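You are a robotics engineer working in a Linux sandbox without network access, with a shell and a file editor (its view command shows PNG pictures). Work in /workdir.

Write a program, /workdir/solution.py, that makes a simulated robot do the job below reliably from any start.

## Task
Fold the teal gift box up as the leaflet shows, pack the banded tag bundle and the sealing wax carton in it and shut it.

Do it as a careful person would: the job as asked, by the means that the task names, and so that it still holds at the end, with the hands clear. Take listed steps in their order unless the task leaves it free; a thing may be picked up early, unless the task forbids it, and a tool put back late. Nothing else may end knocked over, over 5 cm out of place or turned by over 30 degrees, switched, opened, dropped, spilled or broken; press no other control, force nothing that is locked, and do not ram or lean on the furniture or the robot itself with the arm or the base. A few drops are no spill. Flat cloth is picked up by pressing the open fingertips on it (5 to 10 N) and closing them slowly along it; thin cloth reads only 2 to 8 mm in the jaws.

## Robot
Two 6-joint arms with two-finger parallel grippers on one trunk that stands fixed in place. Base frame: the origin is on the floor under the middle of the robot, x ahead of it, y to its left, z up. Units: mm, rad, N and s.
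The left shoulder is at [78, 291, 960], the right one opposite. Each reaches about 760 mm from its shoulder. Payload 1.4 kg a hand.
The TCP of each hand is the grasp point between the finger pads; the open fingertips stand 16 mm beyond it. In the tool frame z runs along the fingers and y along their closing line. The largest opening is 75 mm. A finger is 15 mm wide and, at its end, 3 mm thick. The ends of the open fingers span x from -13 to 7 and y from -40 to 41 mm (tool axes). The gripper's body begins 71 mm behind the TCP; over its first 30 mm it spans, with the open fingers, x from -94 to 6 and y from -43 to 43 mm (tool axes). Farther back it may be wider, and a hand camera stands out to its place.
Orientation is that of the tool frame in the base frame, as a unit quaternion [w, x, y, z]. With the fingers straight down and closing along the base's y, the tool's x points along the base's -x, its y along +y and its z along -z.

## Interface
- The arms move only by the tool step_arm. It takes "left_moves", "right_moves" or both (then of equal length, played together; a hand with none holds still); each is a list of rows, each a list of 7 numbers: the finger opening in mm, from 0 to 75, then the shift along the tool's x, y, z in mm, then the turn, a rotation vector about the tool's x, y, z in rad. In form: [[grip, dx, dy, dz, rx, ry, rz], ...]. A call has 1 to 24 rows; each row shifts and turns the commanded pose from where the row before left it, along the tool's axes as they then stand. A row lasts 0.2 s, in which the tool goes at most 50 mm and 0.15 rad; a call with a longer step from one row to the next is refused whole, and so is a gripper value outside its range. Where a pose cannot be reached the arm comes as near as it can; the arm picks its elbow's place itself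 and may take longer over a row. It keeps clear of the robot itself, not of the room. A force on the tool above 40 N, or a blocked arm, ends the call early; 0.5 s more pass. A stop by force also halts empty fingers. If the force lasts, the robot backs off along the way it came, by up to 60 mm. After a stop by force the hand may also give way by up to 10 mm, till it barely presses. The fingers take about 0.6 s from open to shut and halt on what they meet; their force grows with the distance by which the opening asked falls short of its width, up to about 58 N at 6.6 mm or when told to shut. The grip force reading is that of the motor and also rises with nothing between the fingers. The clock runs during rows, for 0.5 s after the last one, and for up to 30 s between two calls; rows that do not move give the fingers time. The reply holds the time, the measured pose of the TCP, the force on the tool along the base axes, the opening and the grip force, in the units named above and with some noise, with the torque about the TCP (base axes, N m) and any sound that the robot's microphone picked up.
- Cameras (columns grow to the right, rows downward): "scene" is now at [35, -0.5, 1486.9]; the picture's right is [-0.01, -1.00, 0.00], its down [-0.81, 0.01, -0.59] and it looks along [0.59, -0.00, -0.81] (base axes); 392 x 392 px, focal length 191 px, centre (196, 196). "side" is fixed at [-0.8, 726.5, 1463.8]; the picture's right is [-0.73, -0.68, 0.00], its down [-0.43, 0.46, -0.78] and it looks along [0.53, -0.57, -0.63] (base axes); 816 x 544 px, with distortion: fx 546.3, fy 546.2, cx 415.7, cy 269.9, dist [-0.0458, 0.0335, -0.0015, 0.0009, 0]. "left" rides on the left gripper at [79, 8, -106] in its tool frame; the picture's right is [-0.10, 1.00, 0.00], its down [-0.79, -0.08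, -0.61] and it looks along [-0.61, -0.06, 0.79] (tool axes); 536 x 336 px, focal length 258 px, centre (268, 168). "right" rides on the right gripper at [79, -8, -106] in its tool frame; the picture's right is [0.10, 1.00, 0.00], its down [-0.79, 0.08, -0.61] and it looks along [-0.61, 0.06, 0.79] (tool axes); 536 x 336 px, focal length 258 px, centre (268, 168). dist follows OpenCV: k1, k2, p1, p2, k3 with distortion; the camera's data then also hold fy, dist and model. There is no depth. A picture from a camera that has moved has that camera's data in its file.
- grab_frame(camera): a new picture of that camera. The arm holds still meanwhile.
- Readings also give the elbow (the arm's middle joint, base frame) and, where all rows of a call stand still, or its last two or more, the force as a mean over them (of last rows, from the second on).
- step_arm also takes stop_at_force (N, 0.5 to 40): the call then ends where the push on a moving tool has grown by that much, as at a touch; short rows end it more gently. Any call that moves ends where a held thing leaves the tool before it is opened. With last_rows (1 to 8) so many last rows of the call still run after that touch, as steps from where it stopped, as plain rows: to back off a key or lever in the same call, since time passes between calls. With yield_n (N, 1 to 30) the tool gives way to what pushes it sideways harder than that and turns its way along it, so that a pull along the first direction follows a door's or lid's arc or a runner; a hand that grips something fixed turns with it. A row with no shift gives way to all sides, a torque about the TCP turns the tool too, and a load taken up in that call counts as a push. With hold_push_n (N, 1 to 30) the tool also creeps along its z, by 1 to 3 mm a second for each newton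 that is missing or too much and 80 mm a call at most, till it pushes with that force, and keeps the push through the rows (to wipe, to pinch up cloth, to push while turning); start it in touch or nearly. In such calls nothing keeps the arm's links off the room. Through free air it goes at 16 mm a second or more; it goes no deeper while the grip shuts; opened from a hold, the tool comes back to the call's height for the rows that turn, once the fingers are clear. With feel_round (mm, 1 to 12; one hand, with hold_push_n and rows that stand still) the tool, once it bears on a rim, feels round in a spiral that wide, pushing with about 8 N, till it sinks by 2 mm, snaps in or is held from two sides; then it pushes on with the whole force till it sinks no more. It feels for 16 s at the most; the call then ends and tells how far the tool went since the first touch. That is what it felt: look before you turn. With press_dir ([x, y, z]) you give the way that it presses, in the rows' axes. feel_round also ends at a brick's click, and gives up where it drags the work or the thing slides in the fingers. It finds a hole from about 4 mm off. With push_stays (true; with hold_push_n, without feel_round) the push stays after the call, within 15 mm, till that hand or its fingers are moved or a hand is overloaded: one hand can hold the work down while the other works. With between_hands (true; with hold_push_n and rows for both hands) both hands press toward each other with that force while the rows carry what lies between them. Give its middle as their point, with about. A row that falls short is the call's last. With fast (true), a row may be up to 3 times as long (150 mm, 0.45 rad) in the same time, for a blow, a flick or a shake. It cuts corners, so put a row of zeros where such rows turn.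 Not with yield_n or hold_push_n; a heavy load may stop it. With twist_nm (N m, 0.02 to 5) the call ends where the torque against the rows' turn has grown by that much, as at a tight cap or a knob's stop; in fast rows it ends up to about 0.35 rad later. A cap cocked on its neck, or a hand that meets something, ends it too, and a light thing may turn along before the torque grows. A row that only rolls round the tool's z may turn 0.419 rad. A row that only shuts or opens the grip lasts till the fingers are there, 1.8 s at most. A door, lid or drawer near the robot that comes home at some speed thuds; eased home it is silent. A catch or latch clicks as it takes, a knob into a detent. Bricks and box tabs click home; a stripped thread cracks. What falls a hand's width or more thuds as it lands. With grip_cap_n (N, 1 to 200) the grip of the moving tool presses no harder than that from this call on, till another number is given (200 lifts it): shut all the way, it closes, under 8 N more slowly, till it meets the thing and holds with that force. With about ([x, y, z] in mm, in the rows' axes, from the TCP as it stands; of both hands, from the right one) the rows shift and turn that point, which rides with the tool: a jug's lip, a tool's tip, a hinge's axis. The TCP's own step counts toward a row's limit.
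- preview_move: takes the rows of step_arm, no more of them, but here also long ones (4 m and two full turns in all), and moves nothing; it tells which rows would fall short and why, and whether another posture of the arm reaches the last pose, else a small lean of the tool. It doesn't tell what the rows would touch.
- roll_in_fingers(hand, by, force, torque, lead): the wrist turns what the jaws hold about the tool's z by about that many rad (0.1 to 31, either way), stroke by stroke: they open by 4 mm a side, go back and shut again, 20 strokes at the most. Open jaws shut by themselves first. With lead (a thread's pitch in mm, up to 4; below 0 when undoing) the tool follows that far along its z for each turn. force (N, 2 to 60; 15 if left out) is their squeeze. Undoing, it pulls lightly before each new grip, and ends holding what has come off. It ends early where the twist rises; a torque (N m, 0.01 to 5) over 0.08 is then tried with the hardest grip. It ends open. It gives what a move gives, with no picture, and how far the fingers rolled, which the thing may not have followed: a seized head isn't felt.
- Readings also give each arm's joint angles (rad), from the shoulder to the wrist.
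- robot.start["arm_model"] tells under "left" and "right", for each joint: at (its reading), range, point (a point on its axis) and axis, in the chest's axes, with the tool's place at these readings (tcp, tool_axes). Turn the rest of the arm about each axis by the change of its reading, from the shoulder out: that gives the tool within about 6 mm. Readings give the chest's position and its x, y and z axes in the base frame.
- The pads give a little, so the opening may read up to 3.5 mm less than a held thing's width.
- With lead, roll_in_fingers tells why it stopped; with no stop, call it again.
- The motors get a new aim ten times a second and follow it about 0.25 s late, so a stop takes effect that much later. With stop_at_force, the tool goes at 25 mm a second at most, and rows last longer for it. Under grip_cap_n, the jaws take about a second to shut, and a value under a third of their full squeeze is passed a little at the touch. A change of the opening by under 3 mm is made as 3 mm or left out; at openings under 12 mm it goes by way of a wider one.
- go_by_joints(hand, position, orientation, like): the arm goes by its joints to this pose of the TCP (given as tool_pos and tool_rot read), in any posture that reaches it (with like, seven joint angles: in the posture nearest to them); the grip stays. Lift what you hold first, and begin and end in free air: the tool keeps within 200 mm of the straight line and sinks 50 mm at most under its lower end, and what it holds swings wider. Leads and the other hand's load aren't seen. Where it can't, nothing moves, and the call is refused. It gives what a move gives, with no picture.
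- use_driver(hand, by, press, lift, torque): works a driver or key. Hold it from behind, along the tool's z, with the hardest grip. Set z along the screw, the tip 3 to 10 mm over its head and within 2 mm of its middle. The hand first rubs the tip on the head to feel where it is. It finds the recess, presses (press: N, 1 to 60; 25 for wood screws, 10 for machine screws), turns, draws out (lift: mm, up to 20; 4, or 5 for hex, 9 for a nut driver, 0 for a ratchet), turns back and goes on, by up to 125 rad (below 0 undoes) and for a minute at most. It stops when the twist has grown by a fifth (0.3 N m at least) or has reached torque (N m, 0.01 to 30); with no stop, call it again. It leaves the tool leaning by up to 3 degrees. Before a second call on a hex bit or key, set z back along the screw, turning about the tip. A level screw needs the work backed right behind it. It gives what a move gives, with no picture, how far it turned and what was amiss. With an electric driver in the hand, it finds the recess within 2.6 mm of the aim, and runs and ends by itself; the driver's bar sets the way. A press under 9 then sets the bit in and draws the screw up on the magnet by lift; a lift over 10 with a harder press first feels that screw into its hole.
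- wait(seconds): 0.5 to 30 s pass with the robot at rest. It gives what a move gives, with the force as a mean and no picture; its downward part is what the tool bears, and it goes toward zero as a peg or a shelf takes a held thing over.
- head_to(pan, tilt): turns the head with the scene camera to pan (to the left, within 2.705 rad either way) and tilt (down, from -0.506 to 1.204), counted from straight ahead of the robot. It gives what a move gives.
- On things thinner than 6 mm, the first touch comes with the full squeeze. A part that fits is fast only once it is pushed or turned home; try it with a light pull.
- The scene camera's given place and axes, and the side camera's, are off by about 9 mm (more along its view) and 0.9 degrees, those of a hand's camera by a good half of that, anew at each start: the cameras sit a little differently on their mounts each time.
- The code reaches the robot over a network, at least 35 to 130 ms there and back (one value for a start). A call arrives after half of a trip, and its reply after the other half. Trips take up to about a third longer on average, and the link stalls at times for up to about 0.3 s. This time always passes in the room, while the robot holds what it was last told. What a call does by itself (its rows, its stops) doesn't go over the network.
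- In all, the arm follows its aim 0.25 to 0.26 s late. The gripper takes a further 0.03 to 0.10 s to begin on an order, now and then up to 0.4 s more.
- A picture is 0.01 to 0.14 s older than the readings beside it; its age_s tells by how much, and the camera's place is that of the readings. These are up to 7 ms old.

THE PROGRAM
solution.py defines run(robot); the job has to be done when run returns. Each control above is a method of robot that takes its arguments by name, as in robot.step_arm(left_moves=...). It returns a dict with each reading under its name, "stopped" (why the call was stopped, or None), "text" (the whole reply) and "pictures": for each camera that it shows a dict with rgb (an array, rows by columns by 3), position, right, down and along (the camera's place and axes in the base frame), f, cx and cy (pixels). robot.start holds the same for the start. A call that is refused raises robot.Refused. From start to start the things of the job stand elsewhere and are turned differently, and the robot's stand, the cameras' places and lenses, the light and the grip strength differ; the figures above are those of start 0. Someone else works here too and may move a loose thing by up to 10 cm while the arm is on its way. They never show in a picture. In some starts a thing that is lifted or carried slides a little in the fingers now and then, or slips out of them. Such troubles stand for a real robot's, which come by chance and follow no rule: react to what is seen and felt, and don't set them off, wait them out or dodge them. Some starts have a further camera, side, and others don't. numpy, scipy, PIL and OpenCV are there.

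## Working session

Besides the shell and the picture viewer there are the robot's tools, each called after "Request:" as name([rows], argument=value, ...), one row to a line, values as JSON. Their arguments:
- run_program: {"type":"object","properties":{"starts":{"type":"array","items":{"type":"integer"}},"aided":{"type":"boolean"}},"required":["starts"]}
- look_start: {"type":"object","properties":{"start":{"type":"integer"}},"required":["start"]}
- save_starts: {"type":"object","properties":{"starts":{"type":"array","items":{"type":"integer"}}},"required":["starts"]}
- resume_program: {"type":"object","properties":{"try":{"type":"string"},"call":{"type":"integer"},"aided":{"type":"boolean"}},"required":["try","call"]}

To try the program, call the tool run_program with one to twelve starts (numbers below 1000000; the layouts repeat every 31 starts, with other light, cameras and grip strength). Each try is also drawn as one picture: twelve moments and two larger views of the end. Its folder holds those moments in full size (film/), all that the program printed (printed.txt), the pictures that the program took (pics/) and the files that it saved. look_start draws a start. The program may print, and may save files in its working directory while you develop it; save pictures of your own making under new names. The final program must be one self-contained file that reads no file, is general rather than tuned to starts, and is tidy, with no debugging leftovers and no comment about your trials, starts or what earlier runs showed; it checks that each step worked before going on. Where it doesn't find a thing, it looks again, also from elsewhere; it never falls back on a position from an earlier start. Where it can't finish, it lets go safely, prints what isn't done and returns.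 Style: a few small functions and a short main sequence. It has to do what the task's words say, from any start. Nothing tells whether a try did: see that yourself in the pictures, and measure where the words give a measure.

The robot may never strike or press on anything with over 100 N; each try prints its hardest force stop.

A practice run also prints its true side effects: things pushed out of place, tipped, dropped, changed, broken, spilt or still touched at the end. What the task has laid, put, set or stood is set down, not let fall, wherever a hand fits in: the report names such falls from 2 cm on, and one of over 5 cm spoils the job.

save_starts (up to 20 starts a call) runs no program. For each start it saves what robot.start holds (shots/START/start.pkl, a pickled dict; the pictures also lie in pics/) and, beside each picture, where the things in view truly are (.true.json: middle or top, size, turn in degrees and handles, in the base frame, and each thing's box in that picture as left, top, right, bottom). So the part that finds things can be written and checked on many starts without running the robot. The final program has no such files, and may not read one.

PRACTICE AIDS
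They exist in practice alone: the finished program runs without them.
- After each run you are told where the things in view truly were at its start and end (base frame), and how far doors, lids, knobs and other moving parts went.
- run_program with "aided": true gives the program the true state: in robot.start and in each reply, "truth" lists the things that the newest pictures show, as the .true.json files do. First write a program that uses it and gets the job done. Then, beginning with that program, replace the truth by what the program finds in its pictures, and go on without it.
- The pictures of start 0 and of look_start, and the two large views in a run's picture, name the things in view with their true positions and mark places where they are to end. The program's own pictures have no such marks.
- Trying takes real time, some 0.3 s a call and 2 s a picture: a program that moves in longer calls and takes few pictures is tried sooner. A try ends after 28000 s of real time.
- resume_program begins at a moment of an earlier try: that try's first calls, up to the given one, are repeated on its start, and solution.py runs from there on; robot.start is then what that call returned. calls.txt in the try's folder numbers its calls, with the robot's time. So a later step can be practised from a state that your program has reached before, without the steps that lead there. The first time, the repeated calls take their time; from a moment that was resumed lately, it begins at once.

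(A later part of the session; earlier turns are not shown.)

View /workdir/v/a.png

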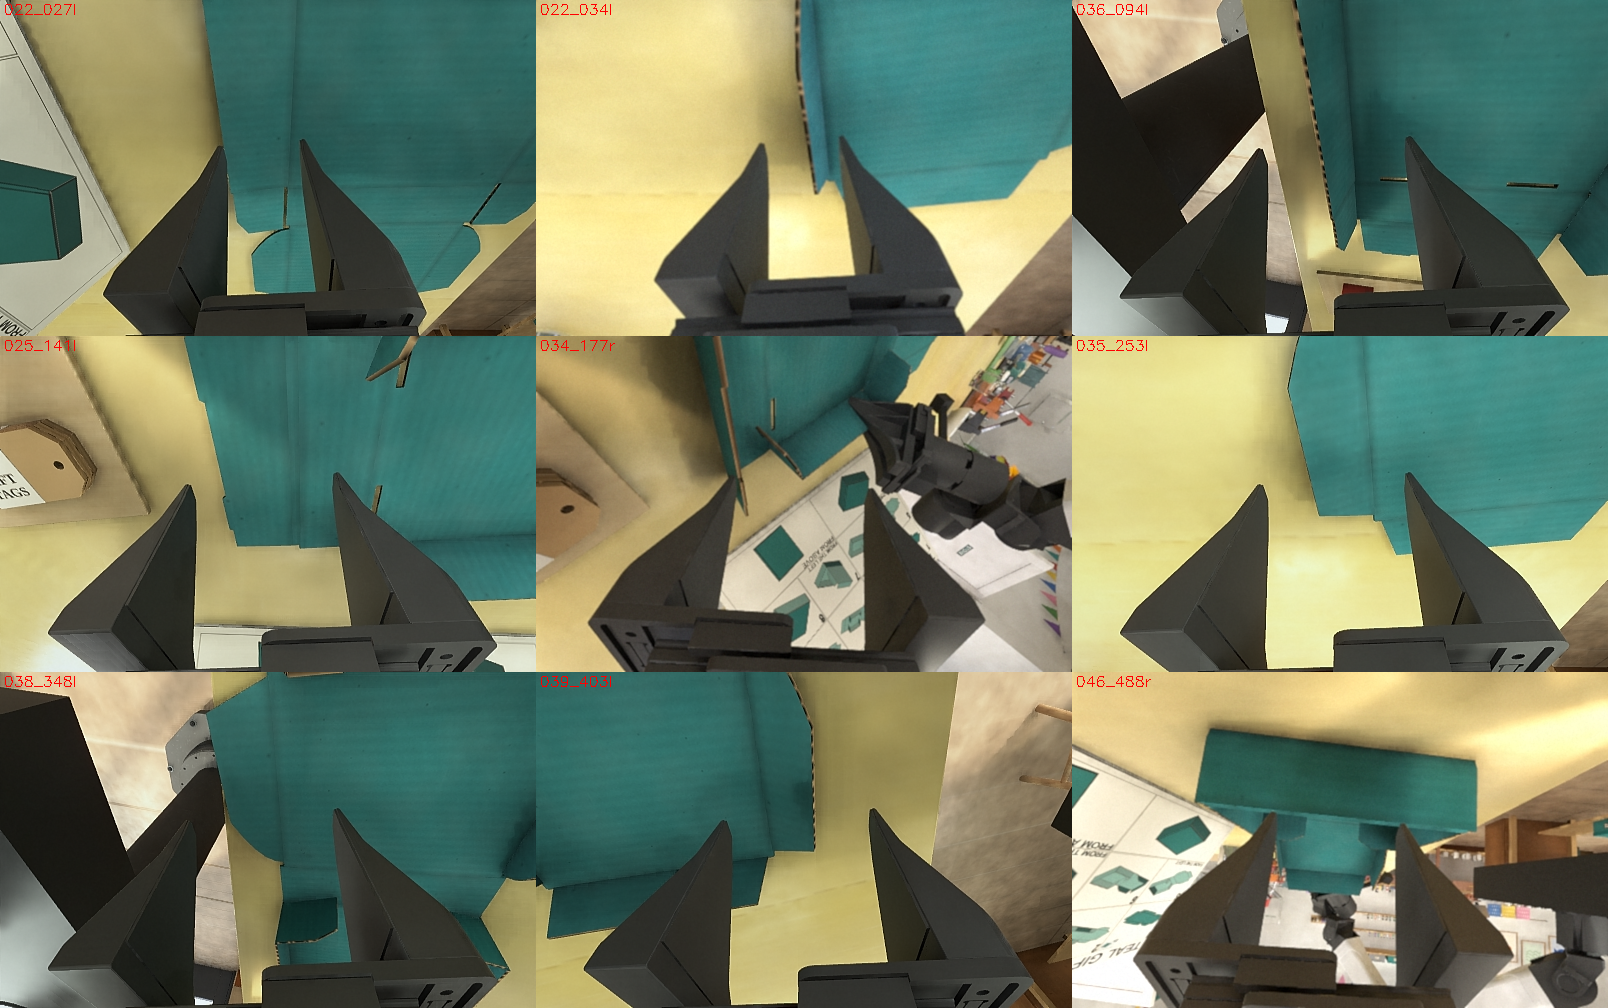

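```bash
cd /workdir; for n in 027 028 029 030 031 032 033 034; do echo "=== $n"; awk '/^STATE=.\/workdir/{f=1} f' runs/${n}_start12/solution.py | cut -c1-260 | head -32; cut -c1-150 runs/${n}_start12/printed.txt | head -40; done
```

```text
=== 027
STATE='/workdir/runs/025_start12/state193.pkl'
def main(g):
    for n,a in {**g.robot.angles(),'front':53,'top':47,'inner':24}.items(): g.belief.expect(n,a,.3)
    roll(g); g.mark()
roll (0, -20, 0, np.float64(0.16), 22)
hold (0, 40) (0, 30, -50) r0.38 c22 G60
  198 look r 30/128 BAD d[0.0 0.0 0.0]
199 415s land r e[-16 -18 -11] g75 front=57 top=48
   touch -10.1 -> -2.6
MARK 199 
200 417s up r e[-9 2 0] g75 l e[-7 4 -3] g0 nfe=121 front=97 top=37 inner=21
202 418s over r e[-9 7 3] g58 l e[-7 8 -3] g0 near=69 nfe=128 front=100 ffe=130
204 423s level r e[-7 7 11] g41 l e[-6 10 -4] g0 near=72 nfe=132 top=42 inner=26 ffe=133
206 427s down r e[-5 25 34] g19 l e[-7 8 -4] g0 near=73 nfe=137 top=45 far=73 ffe=138
208 428s shut r e[-2 33 38] g0 l e[-7 8 -4] g0 nfe=139 top=48 far=74
210 430s off r e[-4 -2 -2] g30 nfe=81 front=58 far=72 ffe=82
213 432s 
MARK 213 
real 145
=== 028
STATE='/workdir/runs/027_start12/state199.pkl'
def main(g):
    b=g.belief; hand=RIGHT; other=LEFT; plan=(0,-20,0); along,pitch,flip=plan
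    A=roll_aims(55,72,*plan); F=flat_pose(along,0,90,0); s=1; dz=7.5*abs(sin(pitch))
    T=inv(b.box())@g.aimed(other); h=Aim(apply(T,FINGERTIPS),T[:3,:3],0,push=(0,0,-22))
    def rolled(f,psi,push,r=32,lever=33):
        fr=panel_frames({'front':f,'top':(psi-f)*.6,'inner':(psi-f)*.4}); p=apply(fr['inner'],(0,-144.3-lever,-HALF))[1:]
        o=apply(fr['front'],(0,-86.6-r,-HALF))[1:]; o[1]=min(o[1],p[1]); w=norm(p-o); d=p-o
        return Aim((p[0],0,p[1]+dz),hand_axes(180*flip,np.degrees(np.arctan2(d[1],d[0])),0,pitch*s),w,(0,s*w/2,TIP),(push[0],0,push[1]),12).seen_from(F)
    def both(aims,tag,**kw):
        before=g.tool(other); g.go({hand:aims,other:[h.but(push=h.push-a.push*(1,1,0)*.8) for a in aims]},tag=tag,**kw); follow(g,other,before,False)
        g.picture('scene'); t=g.robot.angles(); print('      ',' '.join(f'{ABB[n]}={t[n]:.0f}' for n in('front','top','inner','near','far','near front ear','far front ear')),'F',fmt(g.reply['right_wrist_force'],0))
    both(A['up'][:-1]+[A['up'][-1].but(push=A['up'][-1].push*.8)],'up')
    both([A['over'][0].but(push=A['over'][0].push*.7)]*2,'over')
    both([rolled(88,165,(5,-1.5)),rolled(78,165,(1,-3))],'out')
    both([rolled(76,175,(0,-8))],'press8')
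    both([rolled(76,180,(-1,-16))],'press16'); g.picture(hand); g.mark()
    both([rolled(80,195,(0,-20))],'press20')
    both([rolled(86,215,(1,-18))],'215'); g.picture(hand)
    both([rolled(90,235,(3,-12)),rolled(90,252,(5,-8))],'252'); g.picture(hand)
    both(A['shut'],'shut',grip_cap_n=35); g.picture(hand)
    g.go({hand:A['off']},tag='off',grip_cap_n=200); g.rise(other,80); g.picture(hand); g.picture(other); g.say(); g.mark()
200 417s up r e[-7 0 -1] g75 l e[-7 6 -4] g0 nfe=111 front=95 top=36 inner=21
       front=95 top=36 inner=21 near=74 far=72 nfe=111 ffe=81 F [-4 -10 2]
202 418s over r e[-8 3 0] g58 l e[-7 8 -4] g0 nfe=118 front=97
       front=97 top=37 inner=21 near=72 far=71 nfe=118 ffe=81 F [2 -4 3]
204 420s out r e[-6 -2 -3] g47 l e[-7 9 -4] g0 nfe=104 front=85 top=50 inner=26 far=73
       front=85 top=50 inner=26 near=74 far=73 nfe=104 ffe=81 F [2 4 2]
206 421s press8 r e[-7 -1 -1] g45 l e[-7 9 -5] g0 near=75 nfe=110 front=88 inner=28 far=75
       front=88 top=50 inner=28 near=75 far=75 nfe=110 ffe=81 F [1 1 8]
208 422s press16 r e[-7 -1 -2] g43 l e[-8 9 -5] g0 near=77 nfe=115 front=91 inner=30 far=77
       front=91 top=50 inner=30 near=77 far=77 nfe=115 ffe=81 F [-4 0 12]
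MARK 210 
211 424s press20 r e[-8 -1 4] g40 l e[-8 8 -5] g0 near=80 nfe=122 front=94 inner=32 far=80
       front=94 top=50 inner=32 near=80 far=80 nfe=122 ffe=81 F [-3 -5 17]
213 426s 215 r e[-6 0 17] g34 l e[-8 7 -5] g0 
       front=94 top=51 inner=33 near=81 far=81 nfe=123 ffe=81 F [-2 -5 23]
216 428s 252 r e[-4 11 34] g21 l e[-7 6 -4] g0 nfe=124 top=57 inner=26 far=82
       front=94 top=57 inner=26 near=82 far=82 nfe=124 ffe=81 F [1 -1 20]
219 430s shut r e[-1 20 36] g0 l e[-7 8 -4] g0 near=82 nfe=120 top=60 inner=22
       front=94 top=60 inner=22 near=82 far=82 nfe=120 ffe=81 F [-5 -7 13]
222 432s off r e[-5 -2 -7] g30 near=78 nfe=83 front=65 inner=31 far=77
225 433s 
MARK 225 
real 134
=== 029
STATE='/workdir/runs/027_start12/state199.pkl'
def main(g):
    b=g.belief; hand=RIGHT; other=LEFT; plan=(0,-20,0); along,pitch,flip=plan
    A=roll_aims(55,72,*plan); F=flat_pose(along,0,90,0); s=1; dz=7.5*abs(sin(pitch))
    T=inv(b.box())@g.aimed(other); h=Aim(apply(T,FINGERTIPS),T[:3,:3],0,push=(0,0,-22))
    def rolled(f,psi,push,r=32,lever=33):
        fr=panel_frames({'front':f,'top':(psi-f)*.6,'inner':(psi-f)*.4}); p=apply(fr['inner'],(0,-144.3-lever,-HALF))[1:]
        o=apply(fr['front'],(0,-86.6-r,-HALF))[1:]; o[1]=min(o[1],p[1]); w=norm(p-o); d=p-o
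        return Aim((p[0],0,p[1]+dz),hand_axes(180*flip,np.degrees(np.arctan2(d[1],d[0])),0,pitch*s),w,(0,s*w/2,TIP),(push[0],0,push[1]),12).seen_from(F)
    def both(aims,tag,**kw):
        before=g.tool(other); g.go({hand:aims,other:[h.but(push=h.push-a.push*(1,1,0)*.8) for a in aims]},tag=tag,**kw); follow(g,other,before,False)
        g.picture('scene'); t=g.robot.angles(); print('      ',' '.join(f'{ABB[n]}={t[n]:.0f}' for n in('front','top','inner','near','far','near front ear','far front ear')),'F',fmt(g.reply['right_wrist_force'],0))
    both(A['up'][:-1]+[A['up'][-1].but(push=A['up'][-1].push*.8)],'up')
    both([A['over'][0].but(push=A['over'][0].push*.7)]*2,'over')
    def at(v,z,lean,w,push,pace=12): return Aim((v,0,z+dz),hand_axes(180*flip,lean,0,pitch*s),w,(0,-s*w/2,TIP),(push[0],0,push[1]),pace).seen_from(F)
    both([at(-92,30,40,56,(5,-1.5)),at(-98,28,34,56,(1,-4))],'out')
    both([at(-98,26,30,56,(0,-12))],'press12')
    both([at(-98,26,30,56,(0,-20))],'press20'); g.picture(hand); g.mark()
    both([at(-98,26,30,56,(k,-24)) for k in(-3,0,3,0,-3,0)],'wiggle'); g.picture(hand)
    both([at(-94,10,22,42,(2,-12))],'low'); g.picture(hand)
    both([at(-90,10,10,30,(3,-8)),at(-90,12,4,20,(3,-6))],'252'); g.picture(hand)
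    both(A['shut'],'shut',grip_cap_n=35); g.picture(hand)
    g.go({hand:A['off']},tag='off',grip_cap_n=200); g.rise(other,80); g.picture(hand); g.picture(other); g.say(); g.mark()
200 417s up r e[-9 -0 -2] g75 l e[-7 6 -4] g0 nfe=110 front=95 top=36 inner=22 ffe=112
       front=95 top=36 inner=22 near=74 far=72 nfe=110 ffe=112 F [-7 -11 3]
202 418s over r e[-9 2 -2] g58 l e[-7 8 -4] g0 nfe=115 ffe=114
       front=96 top=37 inner=21 near=72 far=72 nfe=115 ffe=114 F [1 -4 2]
204 420s out r e[-6 5 3] g55 l e[-7 9 -4] g0 front=92 top=45 inner=28 far=74
       front=92 top=45 inner=28 near=75 far=74 nfe=114 ffe=115 F [0 1 5]
206 422s press12 r e[-9 5 0] g56 l e[-7 9 -4] g0 near=77 nfe=120 front=96 inner=31 far=77 ffe=121
       front=96 top=44 inner=32 near=77 far=77 nfe=120 ffe=121 F [-2 -2 12]
208 423s press20 r e[-10 4 -1] g56 l e[-7 8 -4] g0 inner=34
       front=95 top=44 inner=34 near=78 far=78 nfe=121 ffe=122 F [-0 -2 14]
MARK 210 
211 425s wiggle r e[-11 4 -4] g56 l e[-7 8 -4] g0 near=79 inner=38 far=79 ffe=123
       front=95 top=43 inner=38 near=79 far=79 nfe=122 ffe=123 F [2 -0 13]
214 426s low r e[-9 5 23] g42 l e[-8 7 -4] g0 nfe=123 top=47
       front=94 top=47 inner=37 near=80 far=80 nfe=123 ffe=123 F [-5 -10 21]
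217 429s 252 r e[-2 9 39] g20 l e[-7 7 -4] g0 near=81 nfe=125 top=56 inner=27 far=81 ffe=125
       front=94 top=56 inner=27 near=81 far=81 nfe=125 ffe=125 F [-6 -11 20]
220 431s shut r e[0 17 36] g0 l e[-7 7 -4] g0 front=94 top=63 inner=19
       front=94 top=63 inner=19 near=82 far=82 nfe=124 ffe=124 F [-1 -5 16]
223 433s off r e[-4 -3 -2] g30 near=78 nfe=83 front=65 top=56 inner=29 far=74 ffe=81
226 435s 
MARK 226 
real 122
=== 030
STATE='/workdir/runs/027_start12/state199.pkl'
def main(g):
    b=g.belief; hand=RIGHT; other=LEFT; plan=(0,-20,0); along,pitch,flip=plan
    A=roll_aims(55,72,*plan); F=flat_pose(along,0,90,0); s=1; dz=7.5*abs(sin(pitch))
    T=inv(b.box())@g.aimed(other); h=Aim(apply(T,FINGERTIPS),T[:3,:3],0,push=(0,0,-22))
    def rolled(f,psi,push,r=32,lever=33):
        fr=panel_frames({'front':f,'top':(psi-f)*.6,'inner':(psi-f)*.4}); p=apply(fr['inner'],(0,-144.3-lever,-HALF))[1:]
        o=apply(fr['front'],(0,-86.6-r,-HALF))[1:]; o[1]=min(o[1],p[1]); w=norm(p-o); d=p-o
        return Aim((p[0],0,p[1]+dz),hand_axes(180*flip,np.degrees(np.arctan2(d[1],d[0])),0,pitch*s),w,(0,s*w/2,TIP),(push[0],0,push[1]),12).seen_from(F)
    def both(aims,tag,**kw):
        before=g.tool(other); g.go({hand:aims,other:[h.but(push=h.push-a.push*(1,1,0)*.8) for a in aims]},tag=tag,**kw); follow(g,other,before,False)
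        g.picture('scene'); t=g.robot.angles(); print('      ',' '.join(f'{ABB[n]}={t[n]:.0f}' for n in('front','top','inner','near','far','near front ear','far front ear')),'F',fmt(g.reply['right_wrist_force'],0))
    both(A['up'][:-1]+[A['up'][-1].but(push=A['up'][-1].push*.8)],'up')
    both([A['over'][0].but(push=A['over'][0].push*.7)]*2,'over')
    def at(v,z,lean,w,push,pace=12): return Aim((v,0,z+dz),hand_axes(180*flip,lean,0,pitch*s),w,(0,-s*w/2,TIP),(push[0],0,push[1]),pace).seen_from(F)
    both([at(-92,30,40,56,(5,-1.5)),at(-102,30,34,56,(0,-3)),at(-116,29,30,56,(-1,-4))],'out')
    both([at(-118,26,30,56,(-1,-12))],'press12')
    both([at(-120,26,30,56,(-1,-20))],'press20'); g.picture(hand); g.mark()
    both([at(-112,18,28,54,(0,-20))],'in1'); g.picture(hand)
    both([at(-102,10,24,48,(1,-16))],'in2'); g.picture(hand)
    both([at(-94,10,18,40,(2,-12))],'low'); g.picture(hand)
    both([at(-90,10,10,30,(3,-8)),at(-90,12,4,20,(3,-6))],'252'); g.picture(hand)
    both(A['shut'],'shut',grip_cap_n=35); g.picture(hand)
    g.go({hand:A['off']},tag='off',grip_cap_n=200); g.rise(other,80); g.picture(hand); g.picture(other); g.say(); g.mark()
200 417s up r e[-9 -0 -2] g75 l e[-7 6 -4] g0 nfe=110 front=95 top=36 inner=22 ffe=112
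       front=95 top=36 inner=22 near=74 far=72 nfe=110 ffe=112 F [-7 -11 3]
202 418s over r e[-9 2 -2] g58 l e[-7 8 -4] g0 nfe=115 ffe=114
       front=96 top=37 inner=21 near=72 far=72 nfe=115 ffe=114 F [1 -4 2]
204 421s out r e[-4 5 7] g56 l e[-7 10 -4] g0 nfe=97 front=79 top=50 inner=30 far=73 ffe=98
       front=79 top=50 inner=30 near=74 far=73 nfe=97 ffe=98 F [-0 3 5]
206 422s press12 r e[-6 5 5] g56 l e[-7 9 -5] g0 nfe=101 front=82 inner=33 ffe=102
       front=82 top=49 inner=33 near=75 far=74 nfe=101 ffe=102 F [-2 1 14]
   !208 stopp: stopped in row 2 (right hand): the arm was blocked (hand on something outside); the commanded p
208 424s press20 r e[0 24 11] g55 l e[-5 3 0] g0 near=76 nfe=94 inner=29 ffe=96 box[415 164 6]
       front=80 top=50 inner=29 near=76 far=75 nfe=94 ffe=96 F [2 1 1]
MARK 210 
   !211 stopp: stopped in row 5 (right hand): the arm was blocked (hand on something outside); the commanded p
211 426s in1 r e[1 35 18] g53 l e[-7 8 0] g0 near=78 top=48 far=76 box[415 177 6]
       front=83 top=48 inner=30 near=78 far=76 nfe=93 ffe=97 F [-0 0 1]
   !214 stopp: stopped in row 5 (right hand): the arm was blocked; the commanded pose is now the measured one
214 428s in2 r e[7 41 23] g48 l e[-7 9 1] g0 near=81 front=85 top=54 inner=32 far=80 ffe=99 box[418 192 7]
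       front=85 top=54 inner=32 near=81 far=80 nfe=94 ffe=99 F [-1 1 1]
   !217 stopp: stopped in row 7 (right hand): the arm was blocked (hand on something outside); the commanded p
217 431s low r e[4 34 -5] g40 l e[-9 8 -0] g0 near=89 nfe=89 front=88 top=84 inner=56 far=89 ffe=89 box[421 190 7]
       front=88 top=84 inner=56 near=89 far=89 nfe=89 ffe=89 F [1 2 1]
220 434s 252 r e[-2 29 -8] g21 l e[-8 9 -4] g0 top=87 inner=77 box[421 187 7]
       front=89 top=87 inner=77 near=89 far=89 nfe=90 ffe=90 F [-2 -2 4]
223 437s shut r e[-1 32 -10] g15 l e[-7 8 -4] g0 top=74 inner=97
       front=89 top=74 inner=97 near=89 far=89 nfe=90 ffe=90 F [1 -1 2]
226 439s off r e[-13 -3 -14] g30 near=78 nfe=80 front=58 top=49 inner=52 far=77 ffe=81 box[420 179 6]
229 440s 
MARK 229 
real 175
=== 031
full 10.4 55.8 [-1.0, -1.2, 2.1] [417.0, 94.9, 773.8] [89.7, 70.0, 108.2] {'stopped': None}
open 29.6 0.0 [-1.2, -2.8, 2.2] [409.8, 87.3, 768.0] [89.8, 69.6, 108.5] {'stopped': None}
=== 032
full 10.4 55.8 [-1.0, -1.2, 2.0] [417.0, 94.9, 773.8] [89.7, 70.0, 108.2] []
[{'name': 'teal gift box', 'centre': [421.0, 186.0, 751.0], 'size': [188.0, 173.0, 3.0], 'yaw': 6.0, 'tilt': 0, 'foot_top_z': [750.0, 753.0]}, {'name'
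wiggle 8.8 48.9 [-6.7, -8.6, 3.5] [416.0, 89.7, 773.8] [89.7, 75.2, 105.1] []
down 8.8 47.2 [-9.3, -6.7, 10.3] [416.8, 89.9, 773.7] [89.8, 75.1, 105.2] []
up 8.8 48.3 [9.8, 12.3, 2.2] [416.0, 89.5, 774.6] [89.7, 74.8, 105.5] []
open 30.0 0.0 [4.3, 3.8, -1.8] [390.4, 81.0, 774.4] [89.7, 74.7, 104.2] []
mid 8.8 56.5 [2.7, 3.5, 0.9] [389.8, 85.2, 774.7] [89.7, 75.8, 104.5] []
rise 8.0 56.3 [3.4, 4.8, -1.0] [363.6, 81.6, 816.3] [89.8, 75.6, 104.7] []
press 8.4 55.4 [-11.7, -6.9, 17.6] [368.4, 81.5, 814.2] [90.5, 72.9, 107.3] []
rise 8.0 56.2 [5.6, 4.7, -6.3] [361.1, 80.8, 816.5] [90.1, 65.8, 113.5] []
=== 033
full 10.4 55.8 [-1.0, -1.2, 2.0] [417.0, 94.9, 773.8] [89.7, 70.0, 108.2] ["right joints allow a turn about the tool's z of", 'chest position', 'chest
wiggle 8.8 48.9 [-6.7, -8.6, 3.5] [416.0, 89.7, 773.8] [89.7, 75.2, 105.1] ["right joints allow a turn about the tool's z of", 'chest position', 'ches
time: 441.6
left_tool_pos: [397.1, 203.8, 766.1]
left_tool_rot: [0.114, 0.112, 0.962, -0.219]
left_wrist_force: [1.0, 3.1, 20.2]
left_wrist_torque: [-0.02, 0.16, -0.01]
left_gripper_width: 0.0
left_gripper_force: 42.9
left_joint angles: [0.082, 0.576, 0.0, 2.061, 0.272, 1.124, -0.096]
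left_elbow: [222.9, 287.1, 1181.1]
right_tool_pos: [416.0, 89.7, 773.8]
right_tool_rot: [0.18, -0.073, 0.981, 0.006]
right_wrist_force: [-6.7, -8.6, 3.5]
right_wrist_torque: [-0.42, -0.67, 0.15]
right_gripper_width: 8.8
right_gripper_force: 48.9
right_joint angles: [0.857, 1.084, 0.0, 0.998, 0.791, 1.815, 0.675]
right_elbow: [226.1, -108.9, 1084.0]
right joints allow a turn about the tool's z of: [1.222, -2.793]
chest position: [-0.3, -0.0, 960.1]
chest axes: [[1.0, 0.0, 0.0003], [0.0, 1.0, 0.0001], [-0.0003, -0.0001, 1.0]]
head pan, tilt: [-0.052, 1.007]
stops so far: 9, the hardest at 41 N
open 30.0 0.0 [-4.2, -5.8, -1.5] [411.2, 84.7, 844.4] [89.7, 75.0, 103.9] ["right joints allow a turn about the tool's z of", 'chest position', 'chest
centre 30.0 0.2 [-7.0, -10.4, -0.4] [415.9, 91.2, 850.0] [89.7, 75.0, 103.9] ["right joints allow a turn about the tool's z of", 'chest position', 'ch
centre 30.0 0.0 [-0.7, -1.2, 1.2] [415.4, 89.8, 839.7] [89.7, 75.0, 103.9] ["right joints allow a turn about the tool's z of", 'chest position', 'ches
press 30.0 0.0 [0.9, 4.6, 11.6] [416.0, 89.6, 826.0] [90.1, 80.5, 98.6] ["right joints allow a turn about the tool's z of", 'chest position', 'chest a
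press 30.0 0.3 [-6.0, -1.8, 20.1] [414.9, 90.6, 824.4] [90.5, 83.9, 95.3] ["right joints allow a turn about the tool's z of", 'chest position', 'chest
rise 30.0 0.0 [-6.0, -8.1, -0.3] [418.3, 88.4, 847.3] [89.5, 84.2, 95.0] ["right joints allow a turn about the tool's z of", 'chest position', 'chest 
=== 034
STATE='/workdir/runs/025_start12/state169.pkl'
def main(g):
    roll(g); click(g); g.mark()
roll (0, -20, 0, np.float64(0.21), 21)
pinch far (40, -30, 0, -8) r0.31 c20 G52
174 378s pinch l e[-9 12 -19] g2 far=81 box[403 152 5]
  177 look r 27/148 BAD d[0.0 0.0 0.0]
178 383s land r e[-20 -18 -12] g75 
   touch -10.8 -> -2.5
MARK 178 
179 388s first r e[-10 25 17] g75 l e[-1 7 -18] g2 far=83 box[401 155 3]
       front=0 top=47 inner=24 near=77 far=83 nfe=68 ffe=64 F [-1 -3 -0] [-1 5 13]
181 390s again r e[-13 33 25] g75 l e[-1 6 -18] g2 top=36 inner=18
       front=-0 top=36 inner=18 near=77 far=83 nfe=68 ffe=64 F [-5 -3 2] [1 6 13]
183 393s over r e[-27 -9 -27] g53 l e[-0 9 -19] g2 
       front=-0 top=36 inner=18 near=77 far=83 nfe=68 ffe=64 F [-4 -2 8] [-2 1 14]
MARK 185 
       front=0 top=36 inner=18 near=77 far=74 nfe=68 ffe=64 F [-2 -2 8] [3 -0 -1]
pinch near (-40, 30, 1, 0) r0.27 c21 G64
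191 403s pinch l e[-1 7 -4] g2 near=90 far=74
       front=-0 top=36 inner=18 near=90 far=74 nfe=68 ffe=64 F [-2 0 7] [-1 -0 18]
MARK 192 
193 405s ease r e[-15 18 0] g53 l e[-1 3 -4] g2 
       front=-0 top=36 inner=18 near=90 far=74 nfe=68 ffe=64 F [0 1 -1] [-2 4 18]
196 409s down r e[-9 12 -10] g20 l e[-0 6 -4] g2 
       front=0 top=36 inner=18 near=90 far=74 nfe=67 ffe=64 F [-5 -7 3] [-0 -0 18]
199 410s shut r e[-6 0 -10] g0 l e[-1 6 -4] g2 
       front=0 top=36 inner=18 near=90 far=74 nfe=67 ffe=64 F [-3 -2 2] [1 1 19]
201 413s wiggle r e[-5 -6 -10] g0 l e[-1 6 -4] g2 
       front=-0 top=36 inner=18 near=90 far=74 nfe=67 ffe=64 F [3 5 2] [0 -0 19]
204 414s off r e[-4 -8 -13] g40 
       front=-0 top=36 inner=18 near=78 far=74 nfe=67 ffe=64 F [-0 1 -2] [-0 -0 -2]
MARK 208 
click (1, -20, 0, np.float64(0.22))
212 428s click r e[-30 -33 -50] g36 near=80 nfe=60 box[396 155 3]
       front=-0 top=36 inner=18 near=78 far=74 nfe=60 ffe=64 F [2 2 -2] [0 0 -1]
MARK 214 
real 348
```

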